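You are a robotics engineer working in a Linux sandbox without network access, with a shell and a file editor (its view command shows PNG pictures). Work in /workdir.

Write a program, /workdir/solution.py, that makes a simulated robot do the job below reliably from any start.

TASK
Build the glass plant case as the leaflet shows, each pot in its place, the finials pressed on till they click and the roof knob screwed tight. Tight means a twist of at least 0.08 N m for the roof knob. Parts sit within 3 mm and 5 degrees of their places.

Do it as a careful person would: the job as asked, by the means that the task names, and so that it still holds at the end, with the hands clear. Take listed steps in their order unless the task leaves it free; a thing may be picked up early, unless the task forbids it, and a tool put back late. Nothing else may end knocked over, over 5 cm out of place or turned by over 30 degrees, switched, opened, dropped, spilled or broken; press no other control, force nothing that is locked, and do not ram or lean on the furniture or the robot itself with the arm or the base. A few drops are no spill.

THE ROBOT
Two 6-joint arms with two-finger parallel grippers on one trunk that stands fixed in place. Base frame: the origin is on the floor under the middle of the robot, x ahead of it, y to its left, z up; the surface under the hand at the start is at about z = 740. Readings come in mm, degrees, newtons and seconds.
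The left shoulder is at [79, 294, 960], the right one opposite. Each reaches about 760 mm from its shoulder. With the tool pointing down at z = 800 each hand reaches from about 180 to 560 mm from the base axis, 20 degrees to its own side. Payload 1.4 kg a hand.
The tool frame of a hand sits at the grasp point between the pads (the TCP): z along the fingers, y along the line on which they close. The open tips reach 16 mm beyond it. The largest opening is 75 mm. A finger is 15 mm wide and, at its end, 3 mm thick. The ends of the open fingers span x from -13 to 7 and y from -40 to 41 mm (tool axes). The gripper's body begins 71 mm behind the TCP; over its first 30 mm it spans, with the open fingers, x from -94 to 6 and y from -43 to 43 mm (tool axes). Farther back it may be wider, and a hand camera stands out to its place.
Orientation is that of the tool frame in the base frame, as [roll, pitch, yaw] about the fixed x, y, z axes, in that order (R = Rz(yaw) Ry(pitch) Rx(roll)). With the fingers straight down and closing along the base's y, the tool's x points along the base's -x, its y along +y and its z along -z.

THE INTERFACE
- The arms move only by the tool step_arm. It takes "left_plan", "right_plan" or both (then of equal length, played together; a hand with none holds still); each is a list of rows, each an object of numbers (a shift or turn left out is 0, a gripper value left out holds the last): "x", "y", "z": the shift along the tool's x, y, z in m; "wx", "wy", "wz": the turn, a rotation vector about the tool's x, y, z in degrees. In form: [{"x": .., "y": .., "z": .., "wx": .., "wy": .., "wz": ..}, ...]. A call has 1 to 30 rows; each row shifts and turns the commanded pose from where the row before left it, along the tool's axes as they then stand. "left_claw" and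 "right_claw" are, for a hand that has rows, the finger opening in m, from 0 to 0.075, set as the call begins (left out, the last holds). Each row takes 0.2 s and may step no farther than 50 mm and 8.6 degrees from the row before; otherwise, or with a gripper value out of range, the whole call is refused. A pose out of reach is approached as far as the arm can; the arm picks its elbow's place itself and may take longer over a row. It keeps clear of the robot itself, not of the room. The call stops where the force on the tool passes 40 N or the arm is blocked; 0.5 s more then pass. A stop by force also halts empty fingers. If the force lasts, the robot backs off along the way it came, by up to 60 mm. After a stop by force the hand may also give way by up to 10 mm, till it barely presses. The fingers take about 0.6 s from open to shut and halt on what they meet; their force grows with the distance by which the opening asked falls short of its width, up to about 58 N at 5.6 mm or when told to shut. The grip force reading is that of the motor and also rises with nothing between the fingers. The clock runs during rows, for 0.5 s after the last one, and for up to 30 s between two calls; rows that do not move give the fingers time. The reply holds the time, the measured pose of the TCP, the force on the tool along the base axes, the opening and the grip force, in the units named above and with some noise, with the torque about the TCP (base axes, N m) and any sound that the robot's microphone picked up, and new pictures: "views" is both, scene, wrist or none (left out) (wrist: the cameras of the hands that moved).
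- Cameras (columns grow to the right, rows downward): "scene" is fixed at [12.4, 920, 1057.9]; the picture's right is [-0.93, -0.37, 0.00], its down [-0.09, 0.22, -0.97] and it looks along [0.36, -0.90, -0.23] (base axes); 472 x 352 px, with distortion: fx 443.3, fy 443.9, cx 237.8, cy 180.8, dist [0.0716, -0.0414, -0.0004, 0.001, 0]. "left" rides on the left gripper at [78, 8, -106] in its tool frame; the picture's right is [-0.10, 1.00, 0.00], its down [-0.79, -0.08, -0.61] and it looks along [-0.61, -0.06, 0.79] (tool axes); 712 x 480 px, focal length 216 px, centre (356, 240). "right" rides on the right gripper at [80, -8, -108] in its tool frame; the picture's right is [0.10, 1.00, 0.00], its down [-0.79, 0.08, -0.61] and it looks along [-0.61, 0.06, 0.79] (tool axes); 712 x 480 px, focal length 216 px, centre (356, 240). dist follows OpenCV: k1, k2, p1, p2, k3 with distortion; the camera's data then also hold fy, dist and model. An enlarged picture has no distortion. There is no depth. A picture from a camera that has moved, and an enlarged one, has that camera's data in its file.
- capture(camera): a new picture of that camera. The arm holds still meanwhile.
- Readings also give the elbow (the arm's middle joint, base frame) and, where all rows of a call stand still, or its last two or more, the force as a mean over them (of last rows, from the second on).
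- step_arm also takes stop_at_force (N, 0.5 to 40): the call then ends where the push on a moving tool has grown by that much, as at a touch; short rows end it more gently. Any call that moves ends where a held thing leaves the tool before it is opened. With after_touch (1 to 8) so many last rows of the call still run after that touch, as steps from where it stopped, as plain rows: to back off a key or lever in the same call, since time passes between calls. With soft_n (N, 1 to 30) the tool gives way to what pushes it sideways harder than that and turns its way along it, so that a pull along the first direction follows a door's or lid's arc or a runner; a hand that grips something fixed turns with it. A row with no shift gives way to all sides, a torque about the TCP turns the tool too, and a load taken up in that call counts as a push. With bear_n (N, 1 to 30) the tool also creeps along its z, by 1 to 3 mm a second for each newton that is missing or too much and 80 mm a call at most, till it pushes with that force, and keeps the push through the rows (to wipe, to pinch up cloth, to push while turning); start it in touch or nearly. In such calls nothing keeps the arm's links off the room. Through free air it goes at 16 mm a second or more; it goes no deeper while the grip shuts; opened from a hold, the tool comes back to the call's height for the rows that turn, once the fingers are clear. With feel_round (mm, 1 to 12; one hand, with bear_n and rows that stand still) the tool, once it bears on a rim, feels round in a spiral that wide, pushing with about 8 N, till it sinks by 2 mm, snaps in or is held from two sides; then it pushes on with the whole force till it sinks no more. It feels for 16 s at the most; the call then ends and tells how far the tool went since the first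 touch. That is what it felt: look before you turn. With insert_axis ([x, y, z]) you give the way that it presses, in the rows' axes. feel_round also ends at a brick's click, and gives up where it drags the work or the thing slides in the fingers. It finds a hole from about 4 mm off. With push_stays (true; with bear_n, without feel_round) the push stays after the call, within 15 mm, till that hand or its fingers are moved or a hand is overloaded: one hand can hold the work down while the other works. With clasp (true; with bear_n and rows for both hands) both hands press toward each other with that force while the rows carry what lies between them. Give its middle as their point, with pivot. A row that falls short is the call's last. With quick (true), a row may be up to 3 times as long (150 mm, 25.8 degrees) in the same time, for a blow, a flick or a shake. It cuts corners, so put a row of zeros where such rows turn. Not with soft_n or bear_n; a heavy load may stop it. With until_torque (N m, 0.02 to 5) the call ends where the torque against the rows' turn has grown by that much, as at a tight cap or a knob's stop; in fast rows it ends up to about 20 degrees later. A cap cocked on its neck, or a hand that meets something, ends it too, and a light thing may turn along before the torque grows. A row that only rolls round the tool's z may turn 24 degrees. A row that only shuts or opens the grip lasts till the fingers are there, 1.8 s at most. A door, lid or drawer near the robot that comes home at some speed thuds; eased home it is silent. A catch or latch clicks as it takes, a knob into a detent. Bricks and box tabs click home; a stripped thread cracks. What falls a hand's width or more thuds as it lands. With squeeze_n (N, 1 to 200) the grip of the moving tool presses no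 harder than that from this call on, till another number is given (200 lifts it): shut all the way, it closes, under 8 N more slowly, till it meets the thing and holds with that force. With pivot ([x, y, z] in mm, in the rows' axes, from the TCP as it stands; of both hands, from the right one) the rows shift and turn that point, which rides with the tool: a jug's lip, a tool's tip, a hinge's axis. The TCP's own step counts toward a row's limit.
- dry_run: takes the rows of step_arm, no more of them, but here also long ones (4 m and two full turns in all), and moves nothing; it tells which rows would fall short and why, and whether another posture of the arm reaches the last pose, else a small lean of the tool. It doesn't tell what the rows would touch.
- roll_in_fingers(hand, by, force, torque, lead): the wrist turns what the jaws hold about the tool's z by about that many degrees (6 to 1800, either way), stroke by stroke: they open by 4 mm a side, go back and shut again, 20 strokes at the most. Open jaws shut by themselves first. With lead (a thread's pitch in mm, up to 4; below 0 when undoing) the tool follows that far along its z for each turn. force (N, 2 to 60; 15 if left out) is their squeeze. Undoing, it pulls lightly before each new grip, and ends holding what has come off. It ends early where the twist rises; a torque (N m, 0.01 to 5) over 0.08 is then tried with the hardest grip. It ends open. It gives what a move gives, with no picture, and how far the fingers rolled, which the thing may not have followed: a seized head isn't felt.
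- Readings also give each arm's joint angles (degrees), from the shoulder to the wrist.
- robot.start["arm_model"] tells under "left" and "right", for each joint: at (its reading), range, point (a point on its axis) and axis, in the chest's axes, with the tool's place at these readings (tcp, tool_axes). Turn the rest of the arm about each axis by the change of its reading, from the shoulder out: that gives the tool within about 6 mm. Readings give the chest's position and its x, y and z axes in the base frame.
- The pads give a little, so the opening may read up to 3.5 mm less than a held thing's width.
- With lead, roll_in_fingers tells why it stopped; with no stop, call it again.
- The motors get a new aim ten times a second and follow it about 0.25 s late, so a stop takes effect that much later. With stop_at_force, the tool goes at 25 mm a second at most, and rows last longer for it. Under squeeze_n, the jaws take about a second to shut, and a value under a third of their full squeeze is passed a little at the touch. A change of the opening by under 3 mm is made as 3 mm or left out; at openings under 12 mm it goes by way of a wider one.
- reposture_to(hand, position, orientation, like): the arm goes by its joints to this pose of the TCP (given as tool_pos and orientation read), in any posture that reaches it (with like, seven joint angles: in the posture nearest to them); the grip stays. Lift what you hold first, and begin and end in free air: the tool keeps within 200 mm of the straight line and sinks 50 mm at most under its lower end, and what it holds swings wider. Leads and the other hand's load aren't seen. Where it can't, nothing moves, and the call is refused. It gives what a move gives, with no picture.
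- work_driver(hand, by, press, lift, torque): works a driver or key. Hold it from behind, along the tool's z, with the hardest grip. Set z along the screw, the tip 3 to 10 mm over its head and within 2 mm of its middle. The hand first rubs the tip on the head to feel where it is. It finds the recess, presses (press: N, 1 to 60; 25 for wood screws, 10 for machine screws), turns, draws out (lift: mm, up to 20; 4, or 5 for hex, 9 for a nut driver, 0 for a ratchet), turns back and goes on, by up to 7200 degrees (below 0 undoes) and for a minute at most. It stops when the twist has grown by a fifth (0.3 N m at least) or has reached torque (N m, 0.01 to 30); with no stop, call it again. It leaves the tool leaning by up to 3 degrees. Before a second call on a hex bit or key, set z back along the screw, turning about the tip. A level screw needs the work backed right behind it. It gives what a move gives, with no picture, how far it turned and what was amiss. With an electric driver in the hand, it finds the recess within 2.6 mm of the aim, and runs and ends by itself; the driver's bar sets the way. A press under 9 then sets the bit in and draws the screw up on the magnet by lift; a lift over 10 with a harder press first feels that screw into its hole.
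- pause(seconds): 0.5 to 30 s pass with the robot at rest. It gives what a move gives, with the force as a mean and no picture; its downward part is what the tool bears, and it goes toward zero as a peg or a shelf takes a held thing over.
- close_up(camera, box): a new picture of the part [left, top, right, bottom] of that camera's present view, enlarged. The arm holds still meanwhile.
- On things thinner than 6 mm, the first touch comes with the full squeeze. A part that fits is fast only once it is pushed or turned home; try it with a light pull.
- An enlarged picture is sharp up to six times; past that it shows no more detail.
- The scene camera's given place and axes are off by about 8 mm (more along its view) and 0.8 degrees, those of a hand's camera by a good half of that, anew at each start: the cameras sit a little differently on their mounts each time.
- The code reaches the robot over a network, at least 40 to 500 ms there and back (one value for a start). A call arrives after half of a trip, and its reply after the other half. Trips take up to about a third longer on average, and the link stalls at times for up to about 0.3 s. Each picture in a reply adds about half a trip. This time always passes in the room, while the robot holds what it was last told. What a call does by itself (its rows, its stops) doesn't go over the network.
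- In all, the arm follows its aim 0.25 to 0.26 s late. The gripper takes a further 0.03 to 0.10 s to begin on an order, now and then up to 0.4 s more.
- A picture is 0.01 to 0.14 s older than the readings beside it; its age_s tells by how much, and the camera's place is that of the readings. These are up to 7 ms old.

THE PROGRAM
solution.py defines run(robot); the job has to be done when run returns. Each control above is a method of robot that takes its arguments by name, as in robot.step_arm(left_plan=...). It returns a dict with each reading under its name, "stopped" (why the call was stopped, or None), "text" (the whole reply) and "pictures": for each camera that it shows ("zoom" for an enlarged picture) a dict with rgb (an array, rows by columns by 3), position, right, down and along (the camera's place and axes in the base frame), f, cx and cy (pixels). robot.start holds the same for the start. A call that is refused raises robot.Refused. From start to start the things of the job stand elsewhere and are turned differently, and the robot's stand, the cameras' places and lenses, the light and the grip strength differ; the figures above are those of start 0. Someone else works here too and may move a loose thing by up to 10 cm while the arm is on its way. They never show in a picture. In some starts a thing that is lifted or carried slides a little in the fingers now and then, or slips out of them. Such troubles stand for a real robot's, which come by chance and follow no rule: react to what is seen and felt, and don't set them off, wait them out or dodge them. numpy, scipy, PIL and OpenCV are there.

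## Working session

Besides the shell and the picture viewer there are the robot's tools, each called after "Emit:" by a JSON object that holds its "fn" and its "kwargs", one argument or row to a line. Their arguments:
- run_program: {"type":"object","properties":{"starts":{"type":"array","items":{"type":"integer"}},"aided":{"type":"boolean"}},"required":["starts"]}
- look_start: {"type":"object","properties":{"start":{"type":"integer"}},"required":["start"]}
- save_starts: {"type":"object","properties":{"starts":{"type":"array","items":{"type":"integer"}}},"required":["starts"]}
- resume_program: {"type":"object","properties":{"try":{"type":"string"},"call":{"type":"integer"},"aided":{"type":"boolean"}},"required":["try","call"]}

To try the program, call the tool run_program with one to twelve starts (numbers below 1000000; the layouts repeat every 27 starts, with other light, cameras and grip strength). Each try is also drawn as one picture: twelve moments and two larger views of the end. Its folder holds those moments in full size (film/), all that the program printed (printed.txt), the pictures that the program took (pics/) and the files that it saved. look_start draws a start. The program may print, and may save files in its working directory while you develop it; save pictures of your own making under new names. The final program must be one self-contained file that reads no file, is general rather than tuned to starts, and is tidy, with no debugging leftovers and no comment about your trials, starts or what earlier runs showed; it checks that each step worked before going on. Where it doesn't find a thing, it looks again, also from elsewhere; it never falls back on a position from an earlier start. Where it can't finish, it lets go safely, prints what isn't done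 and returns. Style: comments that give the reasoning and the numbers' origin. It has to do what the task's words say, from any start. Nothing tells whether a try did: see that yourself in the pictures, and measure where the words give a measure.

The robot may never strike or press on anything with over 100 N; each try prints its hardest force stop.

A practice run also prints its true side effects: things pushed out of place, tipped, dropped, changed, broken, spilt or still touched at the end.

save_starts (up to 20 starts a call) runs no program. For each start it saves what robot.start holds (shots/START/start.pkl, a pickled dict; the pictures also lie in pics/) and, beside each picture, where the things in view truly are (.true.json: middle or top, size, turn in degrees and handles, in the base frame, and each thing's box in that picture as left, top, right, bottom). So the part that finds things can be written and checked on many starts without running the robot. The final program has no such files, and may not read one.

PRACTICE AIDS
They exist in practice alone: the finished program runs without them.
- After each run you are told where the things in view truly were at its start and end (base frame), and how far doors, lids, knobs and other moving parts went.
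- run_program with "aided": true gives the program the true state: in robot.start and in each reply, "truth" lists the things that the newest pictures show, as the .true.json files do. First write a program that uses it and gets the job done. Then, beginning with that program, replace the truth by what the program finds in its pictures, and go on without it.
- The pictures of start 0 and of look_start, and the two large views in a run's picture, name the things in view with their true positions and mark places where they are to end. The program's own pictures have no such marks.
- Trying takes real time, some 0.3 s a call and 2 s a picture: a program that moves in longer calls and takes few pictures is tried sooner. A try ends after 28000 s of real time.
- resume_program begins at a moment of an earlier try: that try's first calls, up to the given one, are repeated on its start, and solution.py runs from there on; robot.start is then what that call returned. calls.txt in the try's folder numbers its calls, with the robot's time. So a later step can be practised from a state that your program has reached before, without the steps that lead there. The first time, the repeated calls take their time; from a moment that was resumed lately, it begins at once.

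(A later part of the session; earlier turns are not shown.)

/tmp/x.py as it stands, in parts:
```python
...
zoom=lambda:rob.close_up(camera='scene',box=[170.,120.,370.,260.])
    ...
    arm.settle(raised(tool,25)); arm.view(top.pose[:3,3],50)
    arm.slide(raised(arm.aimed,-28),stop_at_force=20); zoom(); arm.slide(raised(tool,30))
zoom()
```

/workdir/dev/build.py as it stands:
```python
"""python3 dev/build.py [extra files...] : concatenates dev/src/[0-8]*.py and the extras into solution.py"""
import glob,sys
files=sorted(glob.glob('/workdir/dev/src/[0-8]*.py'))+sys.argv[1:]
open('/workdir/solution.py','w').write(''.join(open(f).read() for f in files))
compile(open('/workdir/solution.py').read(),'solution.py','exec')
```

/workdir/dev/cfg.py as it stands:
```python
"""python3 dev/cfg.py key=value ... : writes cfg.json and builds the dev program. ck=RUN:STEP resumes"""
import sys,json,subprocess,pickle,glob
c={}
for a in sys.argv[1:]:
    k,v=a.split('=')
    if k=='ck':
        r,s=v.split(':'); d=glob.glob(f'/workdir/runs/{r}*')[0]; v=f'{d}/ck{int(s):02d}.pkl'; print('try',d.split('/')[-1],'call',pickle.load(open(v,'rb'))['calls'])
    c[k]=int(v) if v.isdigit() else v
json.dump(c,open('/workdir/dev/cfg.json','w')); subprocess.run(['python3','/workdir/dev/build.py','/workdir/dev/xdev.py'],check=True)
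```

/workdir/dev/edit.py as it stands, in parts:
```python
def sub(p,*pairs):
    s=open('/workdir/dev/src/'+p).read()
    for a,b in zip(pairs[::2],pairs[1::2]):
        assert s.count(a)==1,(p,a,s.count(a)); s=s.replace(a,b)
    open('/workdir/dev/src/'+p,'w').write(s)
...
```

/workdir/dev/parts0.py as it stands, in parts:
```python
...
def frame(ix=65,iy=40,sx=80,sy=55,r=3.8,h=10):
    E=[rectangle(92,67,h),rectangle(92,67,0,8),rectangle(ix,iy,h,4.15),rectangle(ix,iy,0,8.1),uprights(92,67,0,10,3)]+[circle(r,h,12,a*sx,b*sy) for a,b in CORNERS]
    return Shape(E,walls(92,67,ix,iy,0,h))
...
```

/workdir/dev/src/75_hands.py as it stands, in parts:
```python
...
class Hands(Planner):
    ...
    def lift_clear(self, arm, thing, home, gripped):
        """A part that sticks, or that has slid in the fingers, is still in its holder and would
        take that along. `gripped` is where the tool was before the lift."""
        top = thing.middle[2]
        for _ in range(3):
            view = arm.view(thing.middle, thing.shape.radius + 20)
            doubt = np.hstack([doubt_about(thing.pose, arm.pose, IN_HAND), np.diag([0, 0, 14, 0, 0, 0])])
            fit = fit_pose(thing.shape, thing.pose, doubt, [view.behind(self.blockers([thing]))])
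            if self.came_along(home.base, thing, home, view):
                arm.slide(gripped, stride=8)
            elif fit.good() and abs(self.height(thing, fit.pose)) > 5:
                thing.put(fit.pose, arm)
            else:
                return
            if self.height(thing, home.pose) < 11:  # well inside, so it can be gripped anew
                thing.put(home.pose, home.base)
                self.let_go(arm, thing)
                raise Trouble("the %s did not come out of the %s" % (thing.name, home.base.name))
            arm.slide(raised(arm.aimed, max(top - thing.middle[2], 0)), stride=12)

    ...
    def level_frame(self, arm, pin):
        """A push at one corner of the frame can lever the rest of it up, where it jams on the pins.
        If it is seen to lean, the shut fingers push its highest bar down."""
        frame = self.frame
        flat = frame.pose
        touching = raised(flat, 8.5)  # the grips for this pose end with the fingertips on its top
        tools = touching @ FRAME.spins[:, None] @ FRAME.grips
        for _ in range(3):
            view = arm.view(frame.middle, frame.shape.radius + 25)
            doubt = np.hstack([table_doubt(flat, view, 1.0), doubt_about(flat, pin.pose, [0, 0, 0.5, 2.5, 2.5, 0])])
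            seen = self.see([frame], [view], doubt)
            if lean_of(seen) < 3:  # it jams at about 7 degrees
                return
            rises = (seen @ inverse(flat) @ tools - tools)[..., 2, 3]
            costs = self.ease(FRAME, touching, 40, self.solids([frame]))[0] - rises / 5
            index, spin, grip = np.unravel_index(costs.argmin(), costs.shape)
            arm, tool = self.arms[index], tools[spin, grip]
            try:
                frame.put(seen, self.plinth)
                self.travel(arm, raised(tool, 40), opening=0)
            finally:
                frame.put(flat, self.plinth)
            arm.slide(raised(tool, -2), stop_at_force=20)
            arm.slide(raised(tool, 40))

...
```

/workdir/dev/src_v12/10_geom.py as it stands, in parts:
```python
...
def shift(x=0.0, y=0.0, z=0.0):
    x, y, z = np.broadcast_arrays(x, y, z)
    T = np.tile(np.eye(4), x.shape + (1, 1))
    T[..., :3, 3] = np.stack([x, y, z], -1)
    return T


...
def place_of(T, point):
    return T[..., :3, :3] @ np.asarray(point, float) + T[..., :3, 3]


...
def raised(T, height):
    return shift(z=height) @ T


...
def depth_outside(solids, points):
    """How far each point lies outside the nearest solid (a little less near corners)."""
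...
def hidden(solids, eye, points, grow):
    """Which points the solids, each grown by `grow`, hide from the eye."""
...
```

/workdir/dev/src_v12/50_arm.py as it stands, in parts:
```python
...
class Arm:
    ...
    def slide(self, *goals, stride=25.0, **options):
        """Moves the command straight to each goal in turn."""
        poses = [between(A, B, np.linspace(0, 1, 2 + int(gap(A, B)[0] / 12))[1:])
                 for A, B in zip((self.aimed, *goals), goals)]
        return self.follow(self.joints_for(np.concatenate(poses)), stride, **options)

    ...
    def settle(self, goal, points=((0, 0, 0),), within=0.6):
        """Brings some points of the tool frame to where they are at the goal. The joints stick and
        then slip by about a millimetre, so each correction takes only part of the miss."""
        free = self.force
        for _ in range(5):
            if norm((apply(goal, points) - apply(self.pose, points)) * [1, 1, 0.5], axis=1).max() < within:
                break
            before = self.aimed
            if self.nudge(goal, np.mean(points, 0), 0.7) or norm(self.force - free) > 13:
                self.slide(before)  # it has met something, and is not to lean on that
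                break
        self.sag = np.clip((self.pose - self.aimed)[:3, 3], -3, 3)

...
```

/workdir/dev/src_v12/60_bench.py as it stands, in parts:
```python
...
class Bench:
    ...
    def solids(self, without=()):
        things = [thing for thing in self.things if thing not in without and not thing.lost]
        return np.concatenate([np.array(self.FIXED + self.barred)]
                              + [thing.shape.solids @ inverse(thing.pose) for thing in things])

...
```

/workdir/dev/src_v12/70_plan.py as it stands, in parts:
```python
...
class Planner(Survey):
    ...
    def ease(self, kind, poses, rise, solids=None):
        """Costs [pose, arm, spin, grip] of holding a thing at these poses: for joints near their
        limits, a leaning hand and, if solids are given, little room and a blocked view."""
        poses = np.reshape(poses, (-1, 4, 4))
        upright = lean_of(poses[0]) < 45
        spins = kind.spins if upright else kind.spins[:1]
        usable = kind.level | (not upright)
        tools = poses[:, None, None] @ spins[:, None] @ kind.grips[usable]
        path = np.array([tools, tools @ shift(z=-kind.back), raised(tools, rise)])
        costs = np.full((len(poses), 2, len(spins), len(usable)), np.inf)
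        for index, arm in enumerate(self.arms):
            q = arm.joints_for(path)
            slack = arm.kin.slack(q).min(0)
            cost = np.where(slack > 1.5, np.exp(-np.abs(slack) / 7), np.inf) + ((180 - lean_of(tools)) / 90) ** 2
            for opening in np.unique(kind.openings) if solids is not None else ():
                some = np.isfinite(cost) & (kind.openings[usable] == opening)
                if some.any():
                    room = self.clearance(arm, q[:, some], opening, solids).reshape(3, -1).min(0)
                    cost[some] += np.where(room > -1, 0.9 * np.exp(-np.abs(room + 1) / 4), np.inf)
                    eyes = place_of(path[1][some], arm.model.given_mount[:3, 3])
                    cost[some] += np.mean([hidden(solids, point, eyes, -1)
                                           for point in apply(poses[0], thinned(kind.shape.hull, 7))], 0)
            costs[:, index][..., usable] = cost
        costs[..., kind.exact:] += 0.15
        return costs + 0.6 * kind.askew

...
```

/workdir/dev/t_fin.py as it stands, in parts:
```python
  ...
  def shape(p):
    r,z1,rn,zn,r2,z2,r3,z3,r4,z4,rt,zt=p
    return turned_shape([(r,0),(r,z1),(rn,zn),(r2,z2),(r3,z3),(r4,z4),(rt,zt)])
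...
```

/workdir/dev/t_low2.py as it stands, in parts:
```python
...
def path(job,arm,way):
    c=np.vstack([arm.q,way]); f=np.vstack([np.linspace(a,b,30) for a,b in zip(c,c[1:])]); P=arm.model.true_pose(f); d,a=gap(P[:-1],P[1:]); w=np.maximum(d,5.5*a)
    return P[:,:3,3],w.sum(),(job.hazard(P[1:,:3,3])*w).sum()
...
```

View /tmp/m.png

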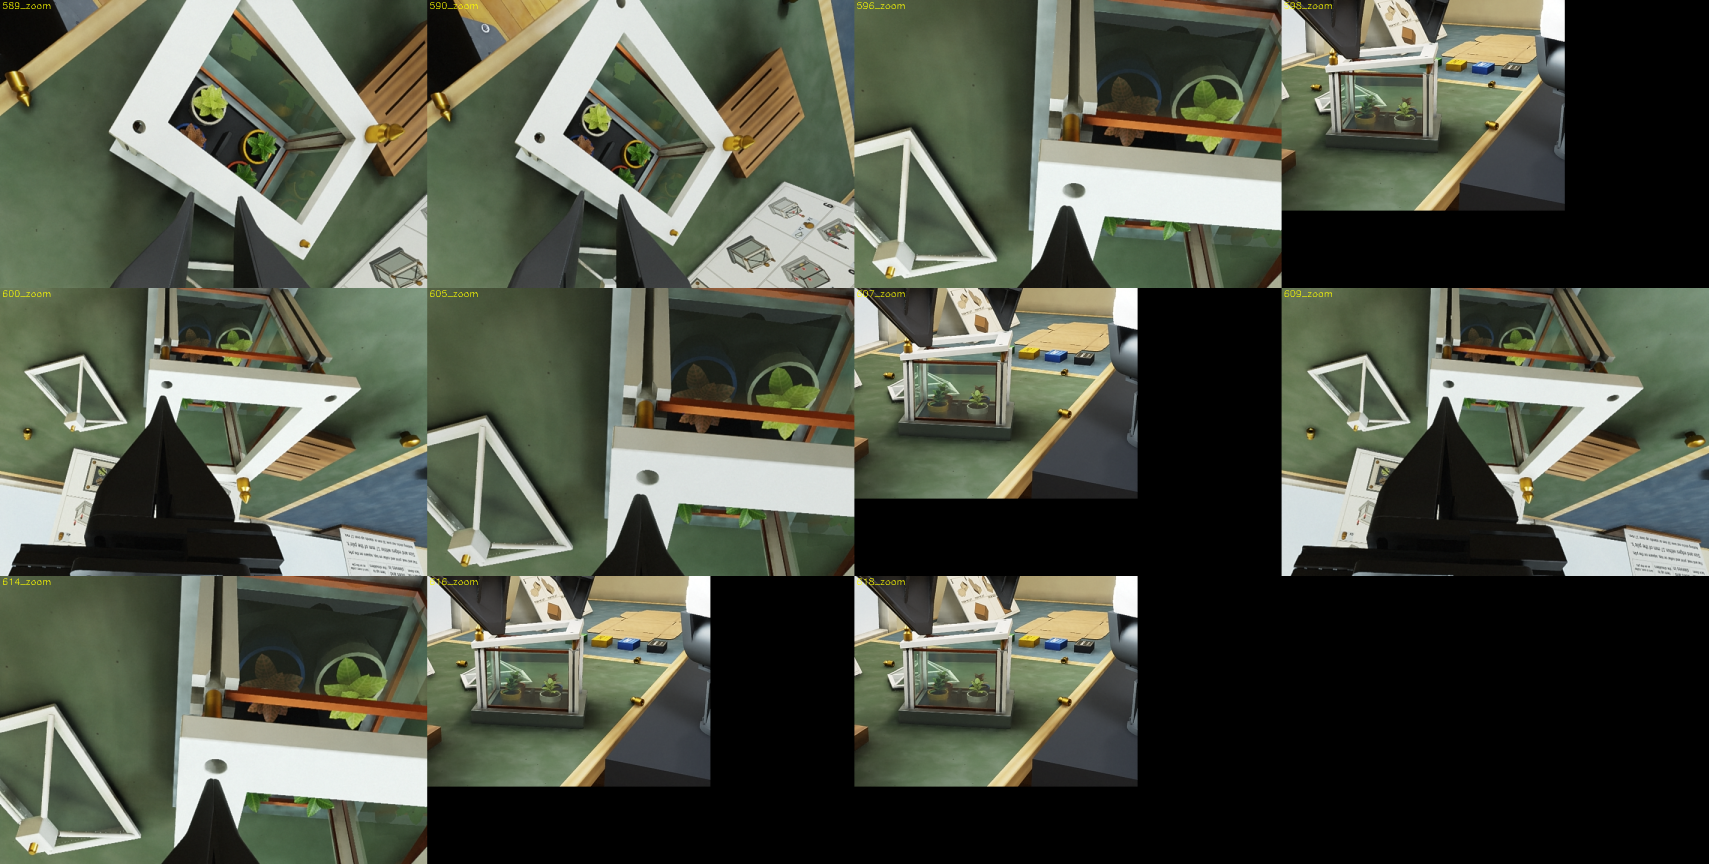

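```bash
cd /workdir/dev; python3 - <<'E'
s=open('/tmp/x.py').read()
s=s.replace('''    arm.slide(raised(arm.aimed,-28),stop_at_force=20); zoom(); arm.slide(raised(tool,30))''','''    arm.slide(raised(arm.aimed,-28),stop_at_force=12)
    low=raised(arm.aimed,-4); a=np.radians(np.arange(0,721,45)); r=np.linspace(2,7,len(a))
    arm.slide(*(shift(r*np.cos(a),r*np.sin(a))@low),low,stride=4); zoom(); arm.slide(raised(tool,30))''')
open('/tmp/x.py','w').write(s)
E
python3 cfg.py ck=069_start156:18 extra=/tmp/x.py moves=1
```

```text
try 069_start156 call 497
```

Emit:
{"fn": "resume_program", "kwargs": {
  "try": "068_start156",
  "call": 537
}}

```text
start 156: the program ran to its end; ended at 897 s after 34 calls; force stops 0; side effects: none; picture: runs/072_start156/film.png
truly, at the start (base frame, mm): case plinth middle [516.0, 116.0, 752.0], turned -174.0 degrees; pot grid middle [329.0, 233.0, 758.0], turned -83.0 degrees; orange thumb pot middle [305.0, 455.0, 773.0], turned 23.0 degrees; blue thumb pot middle [443.0, 417.0, 773.0], turned -42.0 degrees; yellow thumb pot middle [429.0, 303.0, 773.0], turned -105.0 degrees; white thumb pot middle [680.0, 407.0, 773.0], turned 42.0 degrees; corner post middle [522.0, -321.0, 819.0], turned -68.0 degrees; corner post middle [565.0, -304.0, 819.0], turned -68.0 degrees; corner post middle [607.0, -286.0, 819.0], turned -68.0 degrees; corner post middle [650.0, -269.0, 819.0], turned -68.0 degrees; short pane middle [506.0, 335.0, 799.0], turned -87.0 degrees; short pane middle [542.0, 337.0, 799.0], turned -87.0 degrees; long pane middle [578.0, 339.0, 799.0], turned -87.0 degrees; long pane middle [614.0, 341.0, 799.0], turned -87.0 degrees; top frame middle [387.0, -145.0, 745.0], turned 94.0 degrees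; glazed roof middle [580.0, -73.0, 775.0], turned -140.0 degrees
truly, at the end (base frame, mm): case plinth middle [426.0, 57.0, 752.0], turned -162.0 degrees; pot grid middle [427.0, 58.0, 764.0], turned -162.0 degrees; orange thumb pot middle [467.0, 48.0, 779.0], turned -30.0 degrees; blue thumb pot middle [400.0, 26.0, 779.0], turned 87.0 degrees; yellow thumb pot middle [455.0, 88.0, 779.0], turned 67.0 degrees; white thumb pot middle [385.0, 68.0, 779.0], turned -134.0 degrees; corner post middle [486.0, 134.0, 821.0], turned -72.0 degrees; corner post middle [520.0, 30.0, 821.0], turned -72.0 degrees; corner post middle [333.0, 85.0, 821.0], turned -72.0 degrees; corner post middle [365.0, -20.0, 821.0], turned -72.0 degrees; short pane middle [349.0, 32.0, 818.0], turned 107.0 degrees; short pane middle [503.0, 81.0, 818.0], turned -72.0 degrees; long pane middle [411.0, 110.0, 818.0], turned 18.0 degrees; long pane middle [444.0, 5.0, 818.0], turned -162.0 degrees; top frame middle [427.0, 59.0, 890.0], turned 17.0 degrees; glazed roof middle [580.0, -73.0, 775.0], turned -140.0 degrees
reached step 18 calls 531 real 48 cpu 1
```

```bash
cd /workdir/dev; R=../runs/072_start156; grep -v "None \['hardest press" $R/trace.txt | grep -v "fit#" | cut -c1-150 | sed -n 6,75p
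```

```text
[499 5s] plinth [416.1   62.55 740.  ]
[500 6s]   FRAME LEAN 6.8
[500 6s] rises [ 3. 22. 23.  4.]
[501 8s]       mv 11 at [353.54 -17.07 939.94] lag [ 0.51 -1.12 -1.62] rot 0.5 F [2.7 2.  0.6] w 0.0 Tz -0.02
[502 8s]       mv 2 at [353.84 -16.79 938.84] lag [ 1.16 -1.62 -0.33] rot 0.9 F [1.2 0.7 0.3] w 0.0 Tz 0.0
[503 9s]       mv 2 at [353.06 -15.99 937.38] lag [ 0.93 -1.39 -0.16] rot 0.7 F [2.4 0.9 0.7] w 0.0 Tz 0.01
[505 11s]   ! step_arm stopped in row 3 (right hand): the force on the tool changed by as much as was asked; the commanded pose now lies on the row's 
[505 11s]       mv 4 at [354.46 -16.13 923.02] lag [-0.05 -0.05  0.04] rot 0.0 F [-2.  -1.7 -0.5] w 0.0 Tz 0.03
[506 17s]       mv 19 at [356.24 -14.55 921.86] lag [1.69 1.49 2.91] rot 0.4 F [1.3 0.6 8.8] w 0.0 Tz 0.01
[508 19s]       mv 3 at [353.18 -17.11 939.84] lag [ 0.14 -1.12 -1.7 ] rot 0.4 F [-1.6 -1.6 -1.5] w 0.0 Tz -0.04
[509 20s]   FRAME LEAN 6.9
[509 20s] rises [ 2. 21. 21.  2.]
[510 21s]       mv 2 at [353.17 -17.   939.94] lag [ 0.13 -1.02 -1.61] rot 0.4 F [ 0.2 -1.1 -1. ] w 0.0 Tz 0.01
[511 21s]       mv 2 at [352.48 -16.06 938.71] lag [-0.47 -0.8  -0.45] rot 0.6 F [-0.2 -0.4  0.6] w 0.0 Tz 0.02
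[512 22s]       mv 2 at [352.28 -16.09 937.61] lag [-1.08 -0.89 -0.02] rot 0.9 F [0.5 0.2 1.2] w 0.0 Tz 0.01
[513 22s]       mv 2 at [353.17 -16.44 934.79] lag [-0.74 -1.33 -2.09] rot 0.6 F [ 0.7  0.6 -0.4] w 0.0 Tz 0.0
[514 23s]       mv 2 at [352.76 -15.01 937.05] lag [-1.06 -0.24 -1.05] rot 0.5 F [-1.  -1.9 -0.6] w 0.0 Tz 0.01
[515 23s]       mv 2 at [352.27 -15.44 936.07] lag [-1.76 -0.   -1.67] rot 0.5 F [2.  0.4 0.6] w 0.0 Tz -0.01
[517 25s]   ! step_arm stopped in row 3 (right hand): the force on the tool changed by as much as was asked; the commanded pose now lies on the row's 
[517 25s]       mv 4 at [354.27 -14.74 923.4 ] lag [-0.05 -0.05  0.04] rot 0.0 F [-0.8 -1.5 -0.3] w 0.0 Tz -0.03
[518 31s]       mv 19 at [356.45 -13.72 922.09] lag [2.08 0.93 2.77] rot 0.2 F [1.8 0.2 7.5] w 0.0 Tz -0.01
[520 34s]       mv 3 at [352.69 -16.17 941.06] lag [-0.35 -0.19 -0.48] rot 0.7 F [-1.4 -3.  -0.8] w 0.0 Tz 0.03
[521 35s]   FRAME LEAN 6.9
[521 35s] rises [ 2. 21. 21.  2.]
[522 36s]       mv 2 at [352.69 -16.07 941.06] lag [-0.35 -0.09 -0.48] rot 0.7 F [-1.9 -2.9 -1.5] w 0.0 Tz 0.0
[523 36s]       mv 2 at [352.07 -17.3  936.73] lag [-1.22 -1.39 -1.65] rot 0.7 F [1.4 1.1 1.3] w 0.0 Tz -0.01
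[524 37s]       mv 2 at [352.37 -15.52 936.49] lag [-1.61 -0.54 -1.75] rot 0.8 F [-2.4 -2.  -0.2] w 0.0 Tz 0.03
[525 37s]       mv 2 at [352.86 -16.29 936.7 ] lag [-1.59 -1.   -1.57] rot 0.9 F [-0.4  0.2  0.1] w 0.0 Tz -0.01
[527 39s]   ! step_arm stopped in row 3 (right hand): the force on the tool changed by as much as was asked; the commanded pose now lies on the row's 
[527 39s]       mv 4 at [355.26 -16.17 923.76] lag [-0.05 -0.05  0.04] rot 0.0 F [1.7 1.2 0.7] w 0.0 Tz -0.05
[528 45s]       mv 19 at [356.03 -14.42 922.09] lag [0.68 1.66 2.4 ] rot 0.6 F [2.2 2.5 7.4] w 0.0 Tz 0.02
[530 48s]       mv 3 at [350.99 -15.44 941.  ] lag [-2.05  0.54 -0.54] rot 0.4 F [ 1.   0.5 -0.1] w 0.0 Tz 0.02
```

```bash
cd /workdir/dev; cat > /tmp/e.py <<'E'
from edit import *
sub('75_hands.py','''        """A push at one corner of the frame can lever the rest of it up, where it jams on the pins.
        If it is seen to lean, the shut fingers push its highest bar down."""''','''        """A push on one corner of the frame can tip the rest of it up, where it may stay on a pin's
        point. While it is seen to lean, the shut fingers push on the middle of its highest bar,
        which rocks it till the pins find their holes."""''',
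'''        for _ in range(3):
            view = arm.view(frame.middle, frame.shape.radius + 25)
''','''        for _ in range(5):
            view = arm.view(frame.middle, frame.shape.radius + 25)
''',
'''  # it jams at about 7 degrees''','''  # on a pin's point it leans by 6 degrees or more''')
sub('70_plan.py','''                    eyes = place_of(path[1][some], arm.model.given_mount[:3, 3])
                    cost[some] += np.mean([hidden(solids, point, eyes, -1)
''','''                    # The camera stands farthest out and so strays most. It has to come near the
                    # table, but is kept off everything else where there is a choice.
                    eyes = place_of(path[:, some], arm.model.given_mount[:3, 3])
                    room = depth_outside(solids[1:], eyes).min(0) - 21
                    cost[some] += np.exp(-np.maximum(room, 0) / 6)
                    cost[some] += np.mean([hidden(solids, point, eyes[1], -1)
''')
E
PYTHONPATH=. python3 /tmp/e.py; grep -n -A14 "def depth_outside" src/10_geom.py; grep -n -A4 "def place_of" src/10_geom.py; grep -n "self.ease(\|takeable(" src/*.py | cut -c1-170; sed -n 200,330p src/70_plan.py
```

```text
154:def depth_outside(solids, points):
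155-    """How far each point lies outside the nearest solid (a little less near corners)."""
156-    if len(solids) == 0:
157-        return np.full(points.shape[:-1], 1e3)
158-    flat = np.c_[points.reshape(-1, 3), np.ones(points.size // 3)].astype(np.float32)
159-    planes = np.swapaxes(solids, 0, 1).astype(np.float32)
160-    worst = planes[0] @ flat.T
161-    for plane in planes[1:]:
162-        np.maximum(worst, plane @ flat.T, out=worst)
163-    return worst.min(0).reshape(points.shape[:-1])
164-
165-
166-def hidden(solids, eye, points, grow):
167-    """Which points the solids, each grown by `grow`, hide from the eye."""
168-    out = np.zeros(len(points), bool)
41:def place_of(T, point):
42-    return T[..., :3, :3] @ np.asarray(point, float) + T[..., :3, 3]
43-
44-
45-def from_vector(v):
src/70_plan.py:97:    def takeable(self, thing, solids):
src/70_plan.py:98:        return np.isfinite(self.ease(thing.kind, thing.pose, LIFT, solids)).any()
src/70_plan.py:140:            costs = self.ease(kind, seat.pose, max(seat.entry + 12, LIFT), solids)[0]
src/70_plan.py:174:            rough = [by_way_of(spot, self.ease(kind, spot.pose, LIFT)[0]) for spot in spots]
src/70_plan.py:191:        costs = self.ease(kind, [seat.pose for seat in seats], seats[0].entry + 12)
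src/70_plan.py:193:        arm = self.ease(kind, waiting, LIFT).min((0, 2, 3)).argmin()
src/70_plan.py:219:        costs = sum(self.ease(kind, pose, 0, solids)[0] for pose in poses)
src/70_plan.py:254:        there = np.minimum(self.ease(pane.kind, groove.pose, groove.entry + 12).min(2), 2)
src/70_plan.py:255:        costs = (np.maximum(self.ease(pane.kind, ends @ pane.local, LIFT).min(2), 0.22) + there).min((1, 2))
src/70_plan.py:260:            if all(self.takeable(pot, np.concatenate([self.FIXED, rack @ inverse(ends[index])])) for pot in behind):
src/70_plan.py:287:                costs = self.ease(kind.sparse, sites @ seat.local, seat.entry + 12).min((2, 3))
src/70_plan.py:319:        here = self.ease(PLINTH, now, 0, self.solids([plinth]))[0].reshape(2, -1)
src/70_plan.py:326:                there = self.ease(PLINTH, site, 0, self.solids([plinth] + others))[0].reshape(2, -1)
src/75_hands.py:265:            costs = self.ease(FRAME, touching, 40, self.solids([frame]))[0] - rises / 5
src/80_job.py:31:            if self.rake_way(thing, solids) if rake else self.takeable(thing, solids):
src/80_job.py:188:                if not self.takeable(thing, later):
src/80_job.py:197:        if not self.takeable(pot, self.solids(self.loose())):
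    def stroke(self, knob):
        """The arm and the tool poses for the longest clockwise turn of the knob. The fingers are
        44 mm off the wrist's axis, so turning takes reach, of which a leaning hand has more. They
        hold deep, since the knob will sink."""
        ways = []
        for arm, lean in itertools.product(self.arms, (0, 15, 30)):
            grip = pinches((0, 0, 18 - THREAD), 7, (lean,))[0] @ shift(x=3)
            tools = knob.pose @ turn(Z_AXIS, -np.arange(0, 540, 6)) @ grip
            fine = self.turnable(arm, tools, knob) & self.turnable(arm, tools @ shift(z=-KNOB.back), knob)
            for first in np.flatnonzero(fine[:60]):
                count = np.logical_and.accumulate(fine[first:first + 26]).sum()
                ways.append((6 * count - 2 * lean, arm, tools[first:first + count]))
        if not ways:
            raise Trouble("no hand can turn the knob")
        return max(ways, key=lambda way: way[0])[1:]

    def slide_leg(self, thing, handle, goal, solids):
        """The cost and the leg for sliding a thing to a goal by a handle that is part of it."""
        kind, poses = handle.kind, between(thing.pose, goal, np.linspace(0, 1, 3)) @ inverse(thing.pose) @ handle.pose
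        costs = sum(self.ease(kind, pose, 0, solids)[0] for pose in poses)
        arm, spin, grip = np.unravel_index(costs.argmin(), costs.shape)
        return costs.min(), Leg(self.arms[arm], kind.spins[spin] @ kind.grips[grip], kind.openings[grip], Seat(goal))

    def rake_way(self, thing, solids):
        """How the frame may serve to draw in a small part that lies out of reach: the seat at
        which it is laid round the part and the one to which it is pulled, or None."""
        base = min((arm.kin.base for arm in self.arms), key=lambda base: norm(thing.middle[:2] - base))
        yaw, x, y, aside, pull = combinations(range(0, 180, 15), (-43, 0, 43), (-21, 0, 21),
                                              range(-30, 31, 15), (60, 90))
        far = flat_pose(*thing.middle[:2], TABLE, yaw) @ shift(-x, -y)
        way = turn(Z_AXIS, bearing(base - thing.middle[:2]) + aside)[:, :3, 0] * pull[:, None]
        near = shift(*way.T) @ far
        drawn = norm(raked(thing, near)[:, :2] - base, axis=1)
        fits = drawn < 660
        for part in np.linspace(0, 1.2, 7):
            points = apply(shift(*part * way[fits].T) @ far[fits], rectangle(92, 67, 5, 8)[:, :3])
            fits[fits] = depth_outside(solids[1:], points).min(1, initial=99) > 9
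        for index in np.flatnonzero(fits)[np.argsort(norm(far[fits, :2, 3] - base, axis=1))[:10]]:
            frame = Thing("frame", FRAME, far[index])
            if self.slide_leg(frame, frame, near[index], solids)[0] < 4:
                return Seat(far[index], entry=2 * (thing.middle[2] - TABLE), aim=3, home=6), near[index]
        return None

    def rack_site(self):
        """Where the rack has to stand for the farthest pane in it, and to free the pots behind it;
        with the last pane it goes back. The wrist lies in the plane of a pane that the hand grips,
        so no lean of the hand helps with one that is out of reach."""
        now, family = self.rack.pose, self.family(self.rack)
        home = now if self.rack_home is None else self.rack_home
        pane = max(family[1:], key=lambda pane: pane.local[1, 3])
        pulls = np.arange(0, 200, 8)
        # A pull may end 14 mm short, since the pane rocks in its slot and the arm gives.
        sites, ends = (np.concatenate([[now], home @ shift(y=-ways)]) for ways in (pulls, np.maximum(pulls - 14, 0)))
        groove = self.hardest(pane.kind, self.grooves[pane.kind])
        there = np.minimum(self.ease(pane.kind, groove.pose, groove.entry + 12).min(2), 2)
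        costs = (np.maximum(self.ease(pane.kind, ends @ pane.local, LIFT).min(2), 0.22) + there).min((1, 2))
        costs += gap(home, sites)[0] / (500 if family[2:] else 60) + 0.2 * (np.arange(len(sites)) > 0)
        rack = np.concatenate([thing.shape.solids @ inverse(thing.pose) for thing in family]) @ now
        behind = [pot for pot in self.loose() if pot.kind is POT and place_of(inverse(home), pot.middle)[1] > 50]
        for index in np.argsort(costs):
            if all(self.takeable(pot, np.concatenate([self.FIXED, rack @ inverse(ends[index])])) for pot in behind):
                return sites[index]
        return sites[costs.argmin()]

    def swept(self, thing, goal):
        return list(thing.shape.bounds @ inverse(between(thing.pose, goal, np.linspace(0, 1, 8))))

    def in_the_way(self, thing, goal, room=10):
        solids = np.array(self.swept(thing, goal))
        others = [other for other in self.things if not (other is thing or other.base or other.lost)]
        return [other for other in others
                if depth_outside(solids, footprint(apply(other.pose, other.shape.filling))).min() < room]

    def site_costs(self, sites):
        """How hard the building is with the plinth at each of these poses."""
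        if len(sites) > 120:
            return np.concatenate([self.site_costs(some) for some in np.array_split(sites, 2)])
        total = np.zeros(len(sites))
        jobs = [(POST, self.sockets), *self.grooves.items(), (FINIAL, self.pins)]
        for kind, seats in jobs + [(kind, [self.seats[kind]]) for kind in (FRAME, ROOF, KNOB)]:
            # Panes can't be handed over, and posts only by way of a socket.
            holder = {POST: self.stand, LONG_PANE: self.rack, SHORT_PANE: self.rack}.get(kind)
            extra = np.zeros(2)
            if holder:
                farther = np.argmax([norm(holder.middle[:2] - arm.kin.base) for arm in self.arms])
                extra[farther] = 1 if kind is POST else 9
            for seat in seats:
                costs = self.ease(kind.sparse, sites @ seat.local, seat.entry + 12).min((2, 3))
                # A seat that is only just in reach may turn out not to be.
                total += np.minimum((costs + 3 * np.maximum(costs - 0.4, 0) + extra).min(1), 9)
        return total

    def best_site(self, stuck):
        """Where the plinth should stand, and the leg that drags it there (None if it does).
        Things in the way can be put aside, except those that are `stuck`."""
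        plinth, now = self.plinth, self.plinth.pose
        x, y, spin = combinations(range(280, 470, 20), range(-60, 260, 24), range(-36, 37, 12))
        sites = flat_pose(x, y, TABLE, yaw_of(now) + spin)
        holders = self.swept(self.rack, self.rack_site())
        holders += [thing.shape.bounds @ inverse(thing.pose) for thing in (self.stand, self.easel)]
        points = apply(sites, plinth.shape.filling[plinth.shape.filling[:, 2] < 5] + (0, 0, 5))
        room, inside = depth_outside(np.array(holders), points).min(1), self.on_mat(points).min(1)

        # Pulled by a wall, the plinth swings round like a trailer; its weight bears about 100 mm
        # from its middle. A hold will do if that swing is about the wanted one.
        holds = (PLINTH.spins[:, None] @ PLINTH.grips).reshape(-1, 4, 4)
        held = place_of(holds, (0, 0, 7))
        lever, way = held @ now[:3, :3].T, apply(sites, held) - apply(now, held)
        before, length = wrapped(bearing(lever) - bearing(way)), norm(lever[:, :2], axis=1)
        decay = np.exp(-norm(way, axis=2) * length / (length ** 2 + 100 ** 2))
        swing = 2 * np.degrees(np.arctan(np.tan(np.radians(before) / 2) * decay)) - before
        awkward = ((swing - spin[:, None]) / 8) ** 2 + (before / 110) ** 4

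        keep = (room > 12) & (inside > -22) & (awkward.min(1) < 1.5)  # the table has a rim beyond the mat
        keep &= (gap(now, sites)[0] > 18) | (spin != 0)  # a drag is not more exact than that
        sites, awkward = sites[keep], awkward[keep]
        costs = (self.site_costs(sites) + gap(now, sites)[0] / 250 + np.exp(-room[keep] / 20)
                 + np.maximum(-inside[keep], 0) / 30)
        best = (self.site_costs(now[None])[0] - 0.7, None)
        here = self.ease(PLINTH, now, 0, self.solids([plinth]))[0].reshape(2, -1)
        for index in np.argsort(costs)[:40]:
            site = sites[index]
            others = self.in_the_way(plinth, site)
            cost = costs[index] + sum(np.inf if other in stuck else 0.3 + other.shape.radius / 100
                                      for other in others)
            if cost < best[0]:
                there = self.ease(PLINTH, site, 0, self.solids([plinth] + others))[0].reshape(2, -1)
                hold = here + there + awkward[index]
                arm, grip = np.unravel_index(hold.argmin(), hold.shape)
                leg = Leg(self.arms[arm], holds[grip], PLINTH.openings[0], Seat(site))
                best = min(best, (cost + hold.min() / 2, leg), key=lambda way: way[0])
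```

```bash
cd /workdir && ls dev dev/src && wc -l dev/src/* && diff -r dev/src_v12 dev/src
```

```text
dev:
a_.py
allmock.sh
base.py
build.py
cal.pkl
calls.py
cfg.json
cfg.py
e1.py
e2.py
edit.py
err3.pkl
exp1.py
exp2.py
exp3.py
fit0.py
held.py
lastpics.sh
layouts.py
lib.py
m_cal.py
m_cal2.py
m_finger.py
m_parts.py
m_plat.py
m_plinth.py
m_small.py
meas.py
mkworlds.py
mock.py
mont.py
ortho.py
parts0.py
py
shapefit.py
showlog.py
src
src_v1
src_v10
src_v11
src_v12
src_v2
src_v3
src_v4
src_v5
src_v6
src_v7
src_v8
src_v9
strokes.py
sum.sh
t1.py
t2.py
t_a.py
t_b2.py
t_brass.py
t_cal.py
t_cal2.py
t_det.py
t_det2.py
t_fin.py
t_first.py
t_fit.py
t_fit2.py
t_fp.py
t_fp2.py
t_hang.py
t_hang2.py
t_hold.py
t_kin.py
t_knobseat.py
t_kp.py
t_lift.py
t_low.py
t_low2.py
t_mem.py
t_moved.py
t_pot.py
t_rack.py
t_rake.py
t_route.py
t_run.py
t_self.py
t_site.py
t_stroke.py
t_sur.py
t_w.py
tr.sh
worlds
x1.py
x2.py
x3.py
x_drop.py
x_err.py
x_post.py
xcommon.py
xdev.py

dev/src:
00_head.py
10_geom.py
20_kin.py
30_parts.py
35_kinds.py
40_vision.py
42_search.py
45_calib.py
50_arm.py
60_bench.py
65_survey.py
70_plan.py
75_hands.py
80_job.py
    13 dev/src/00_head.py
   257 dev/src/10_geom.py
   128 dev/src/20_kin.py
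   192 dev/src/30_parts.py
   114 dev/src/35_kinds.py
   211 dev/src/40_vision.py
   115 dev/src/42_search.py
    49 dev/src/45_calib.py
   149 dev/src/50_arm.py
   258 dev/src/60_bench.py
   226 dev/src/65_survey.py
   331 dev/src/70_plan.py
   357 dev/src/75_hands.py
   295 dev/src/80_job.py
  2695 total
diff -r dev/src_v12/70_plan.py dev/src/70_plan.py
86,87c86,91
<                     eyes = place_of(path[1][some], arm.model.given_mount[:3, 3])
<                     cost[some] += np.mean([hidden(solids, point, eyes, -1)
---
>                     # The camera stands farthest out and so strays most. It has to come near the
>                     # table, but is kept off everything else where there is a choice.
>                     eyes = place_of(path[:, some], arm.model.given_mount[:3, 3])
>                     room = depth_outside(solids[1:], eyes).min(0) - 21
>                     cost[some] += np.exp(-np.maximum(room, 0) / 6)
>                     cost[some] += np.mean([hidden(solids, point, eyes[1], -1)
diff -r dev/src_v12/75_hands.py dev/src/75_hands.py
218,219c218,219
<         spring of about 2 N per mm, so the way that it lags behind its command tells of a touch
<         better than its force reading."""
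---
>         spring of 1 N per mm far out and 4 close to its base, so the way that it lags behind its
>         command tells of a touch better than its force reading."""
224a225
>         softness = np.clip(norm(tool[:2, 3] - arm.kin.base) / 360, 0.6, 1)
226,227c227,228
<             # Short steps, so that being caught costs 25 N at most.
<             step = np.clip(height + 6 - (arm.lag - free), 4, 9 if height > seat.entry - 32 else 13)
---
>             # Short steps, so that being caught costs no more than about 25 N.
>             step = np.clip(height + 6 - (arm.lag - free), 4, softness * (9 if height > seat.entry - 32 else 13))
247a249,274
> 
>     def level_frame(self, arm, pin):
>         """A push on one corner of the frame can tip the rest of it up, where it may stay on a pin's
>         point. While it is seen to lean, the shut fingers push on the middle of its highest bar,
>         which rocks it till the pins find their holes."""
>         frame = self.frame
>         flat = frame.pose
>         touching = raised(flat, 8.5)  # the grips for this pose end with the fingertips on its top
>         tools = touching @ FRAME.spins[:, None] @ FRAME.grips
>         for _ in range(5):
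>             view = arm.view(frame.middle, frame.shape.radius + 25)
>             doubt = np.hstack([table_doubt(flat, view, 1.0), doubt_about(flat, pin.pose, [0, 0, 0.5, 2.5, 2.5, 0])])
>             seen = self.see([frame], [view], doubt)
>             if lean_of(seen) < 3:  # on a pin's point it leans by 6 degrees or more
>                 return
>             rises = (seen @ inverse(flat) @ tools - tools)[..., 2, 3]
>             costs = self.ease(FRAME, touching, 40, self.solids([frame]))[0] - rises / 5
>             index, spin, grip = np.unravel_index(costs.argmin(), costs.shape)
>             arm, tool = self.arms[index], tools[spin, grip]
>             try:
>                 frame.put(seen, self.plinth)
>                 self.travel(arm, raised(tool, 40), opening=0)
>             finally:
>                 frame.put(flat, self.plinth)
>             arm.slide(raised(tool, -2), stop_at_force=20)
>             arm.slide(raised(tool, 40))
diff -r dev/src_v12/80_job.py dev/src/80_job.py
224a225,226
>                 with self.optional():
>                     self.level_frame(self.leg.arm, pin)
```

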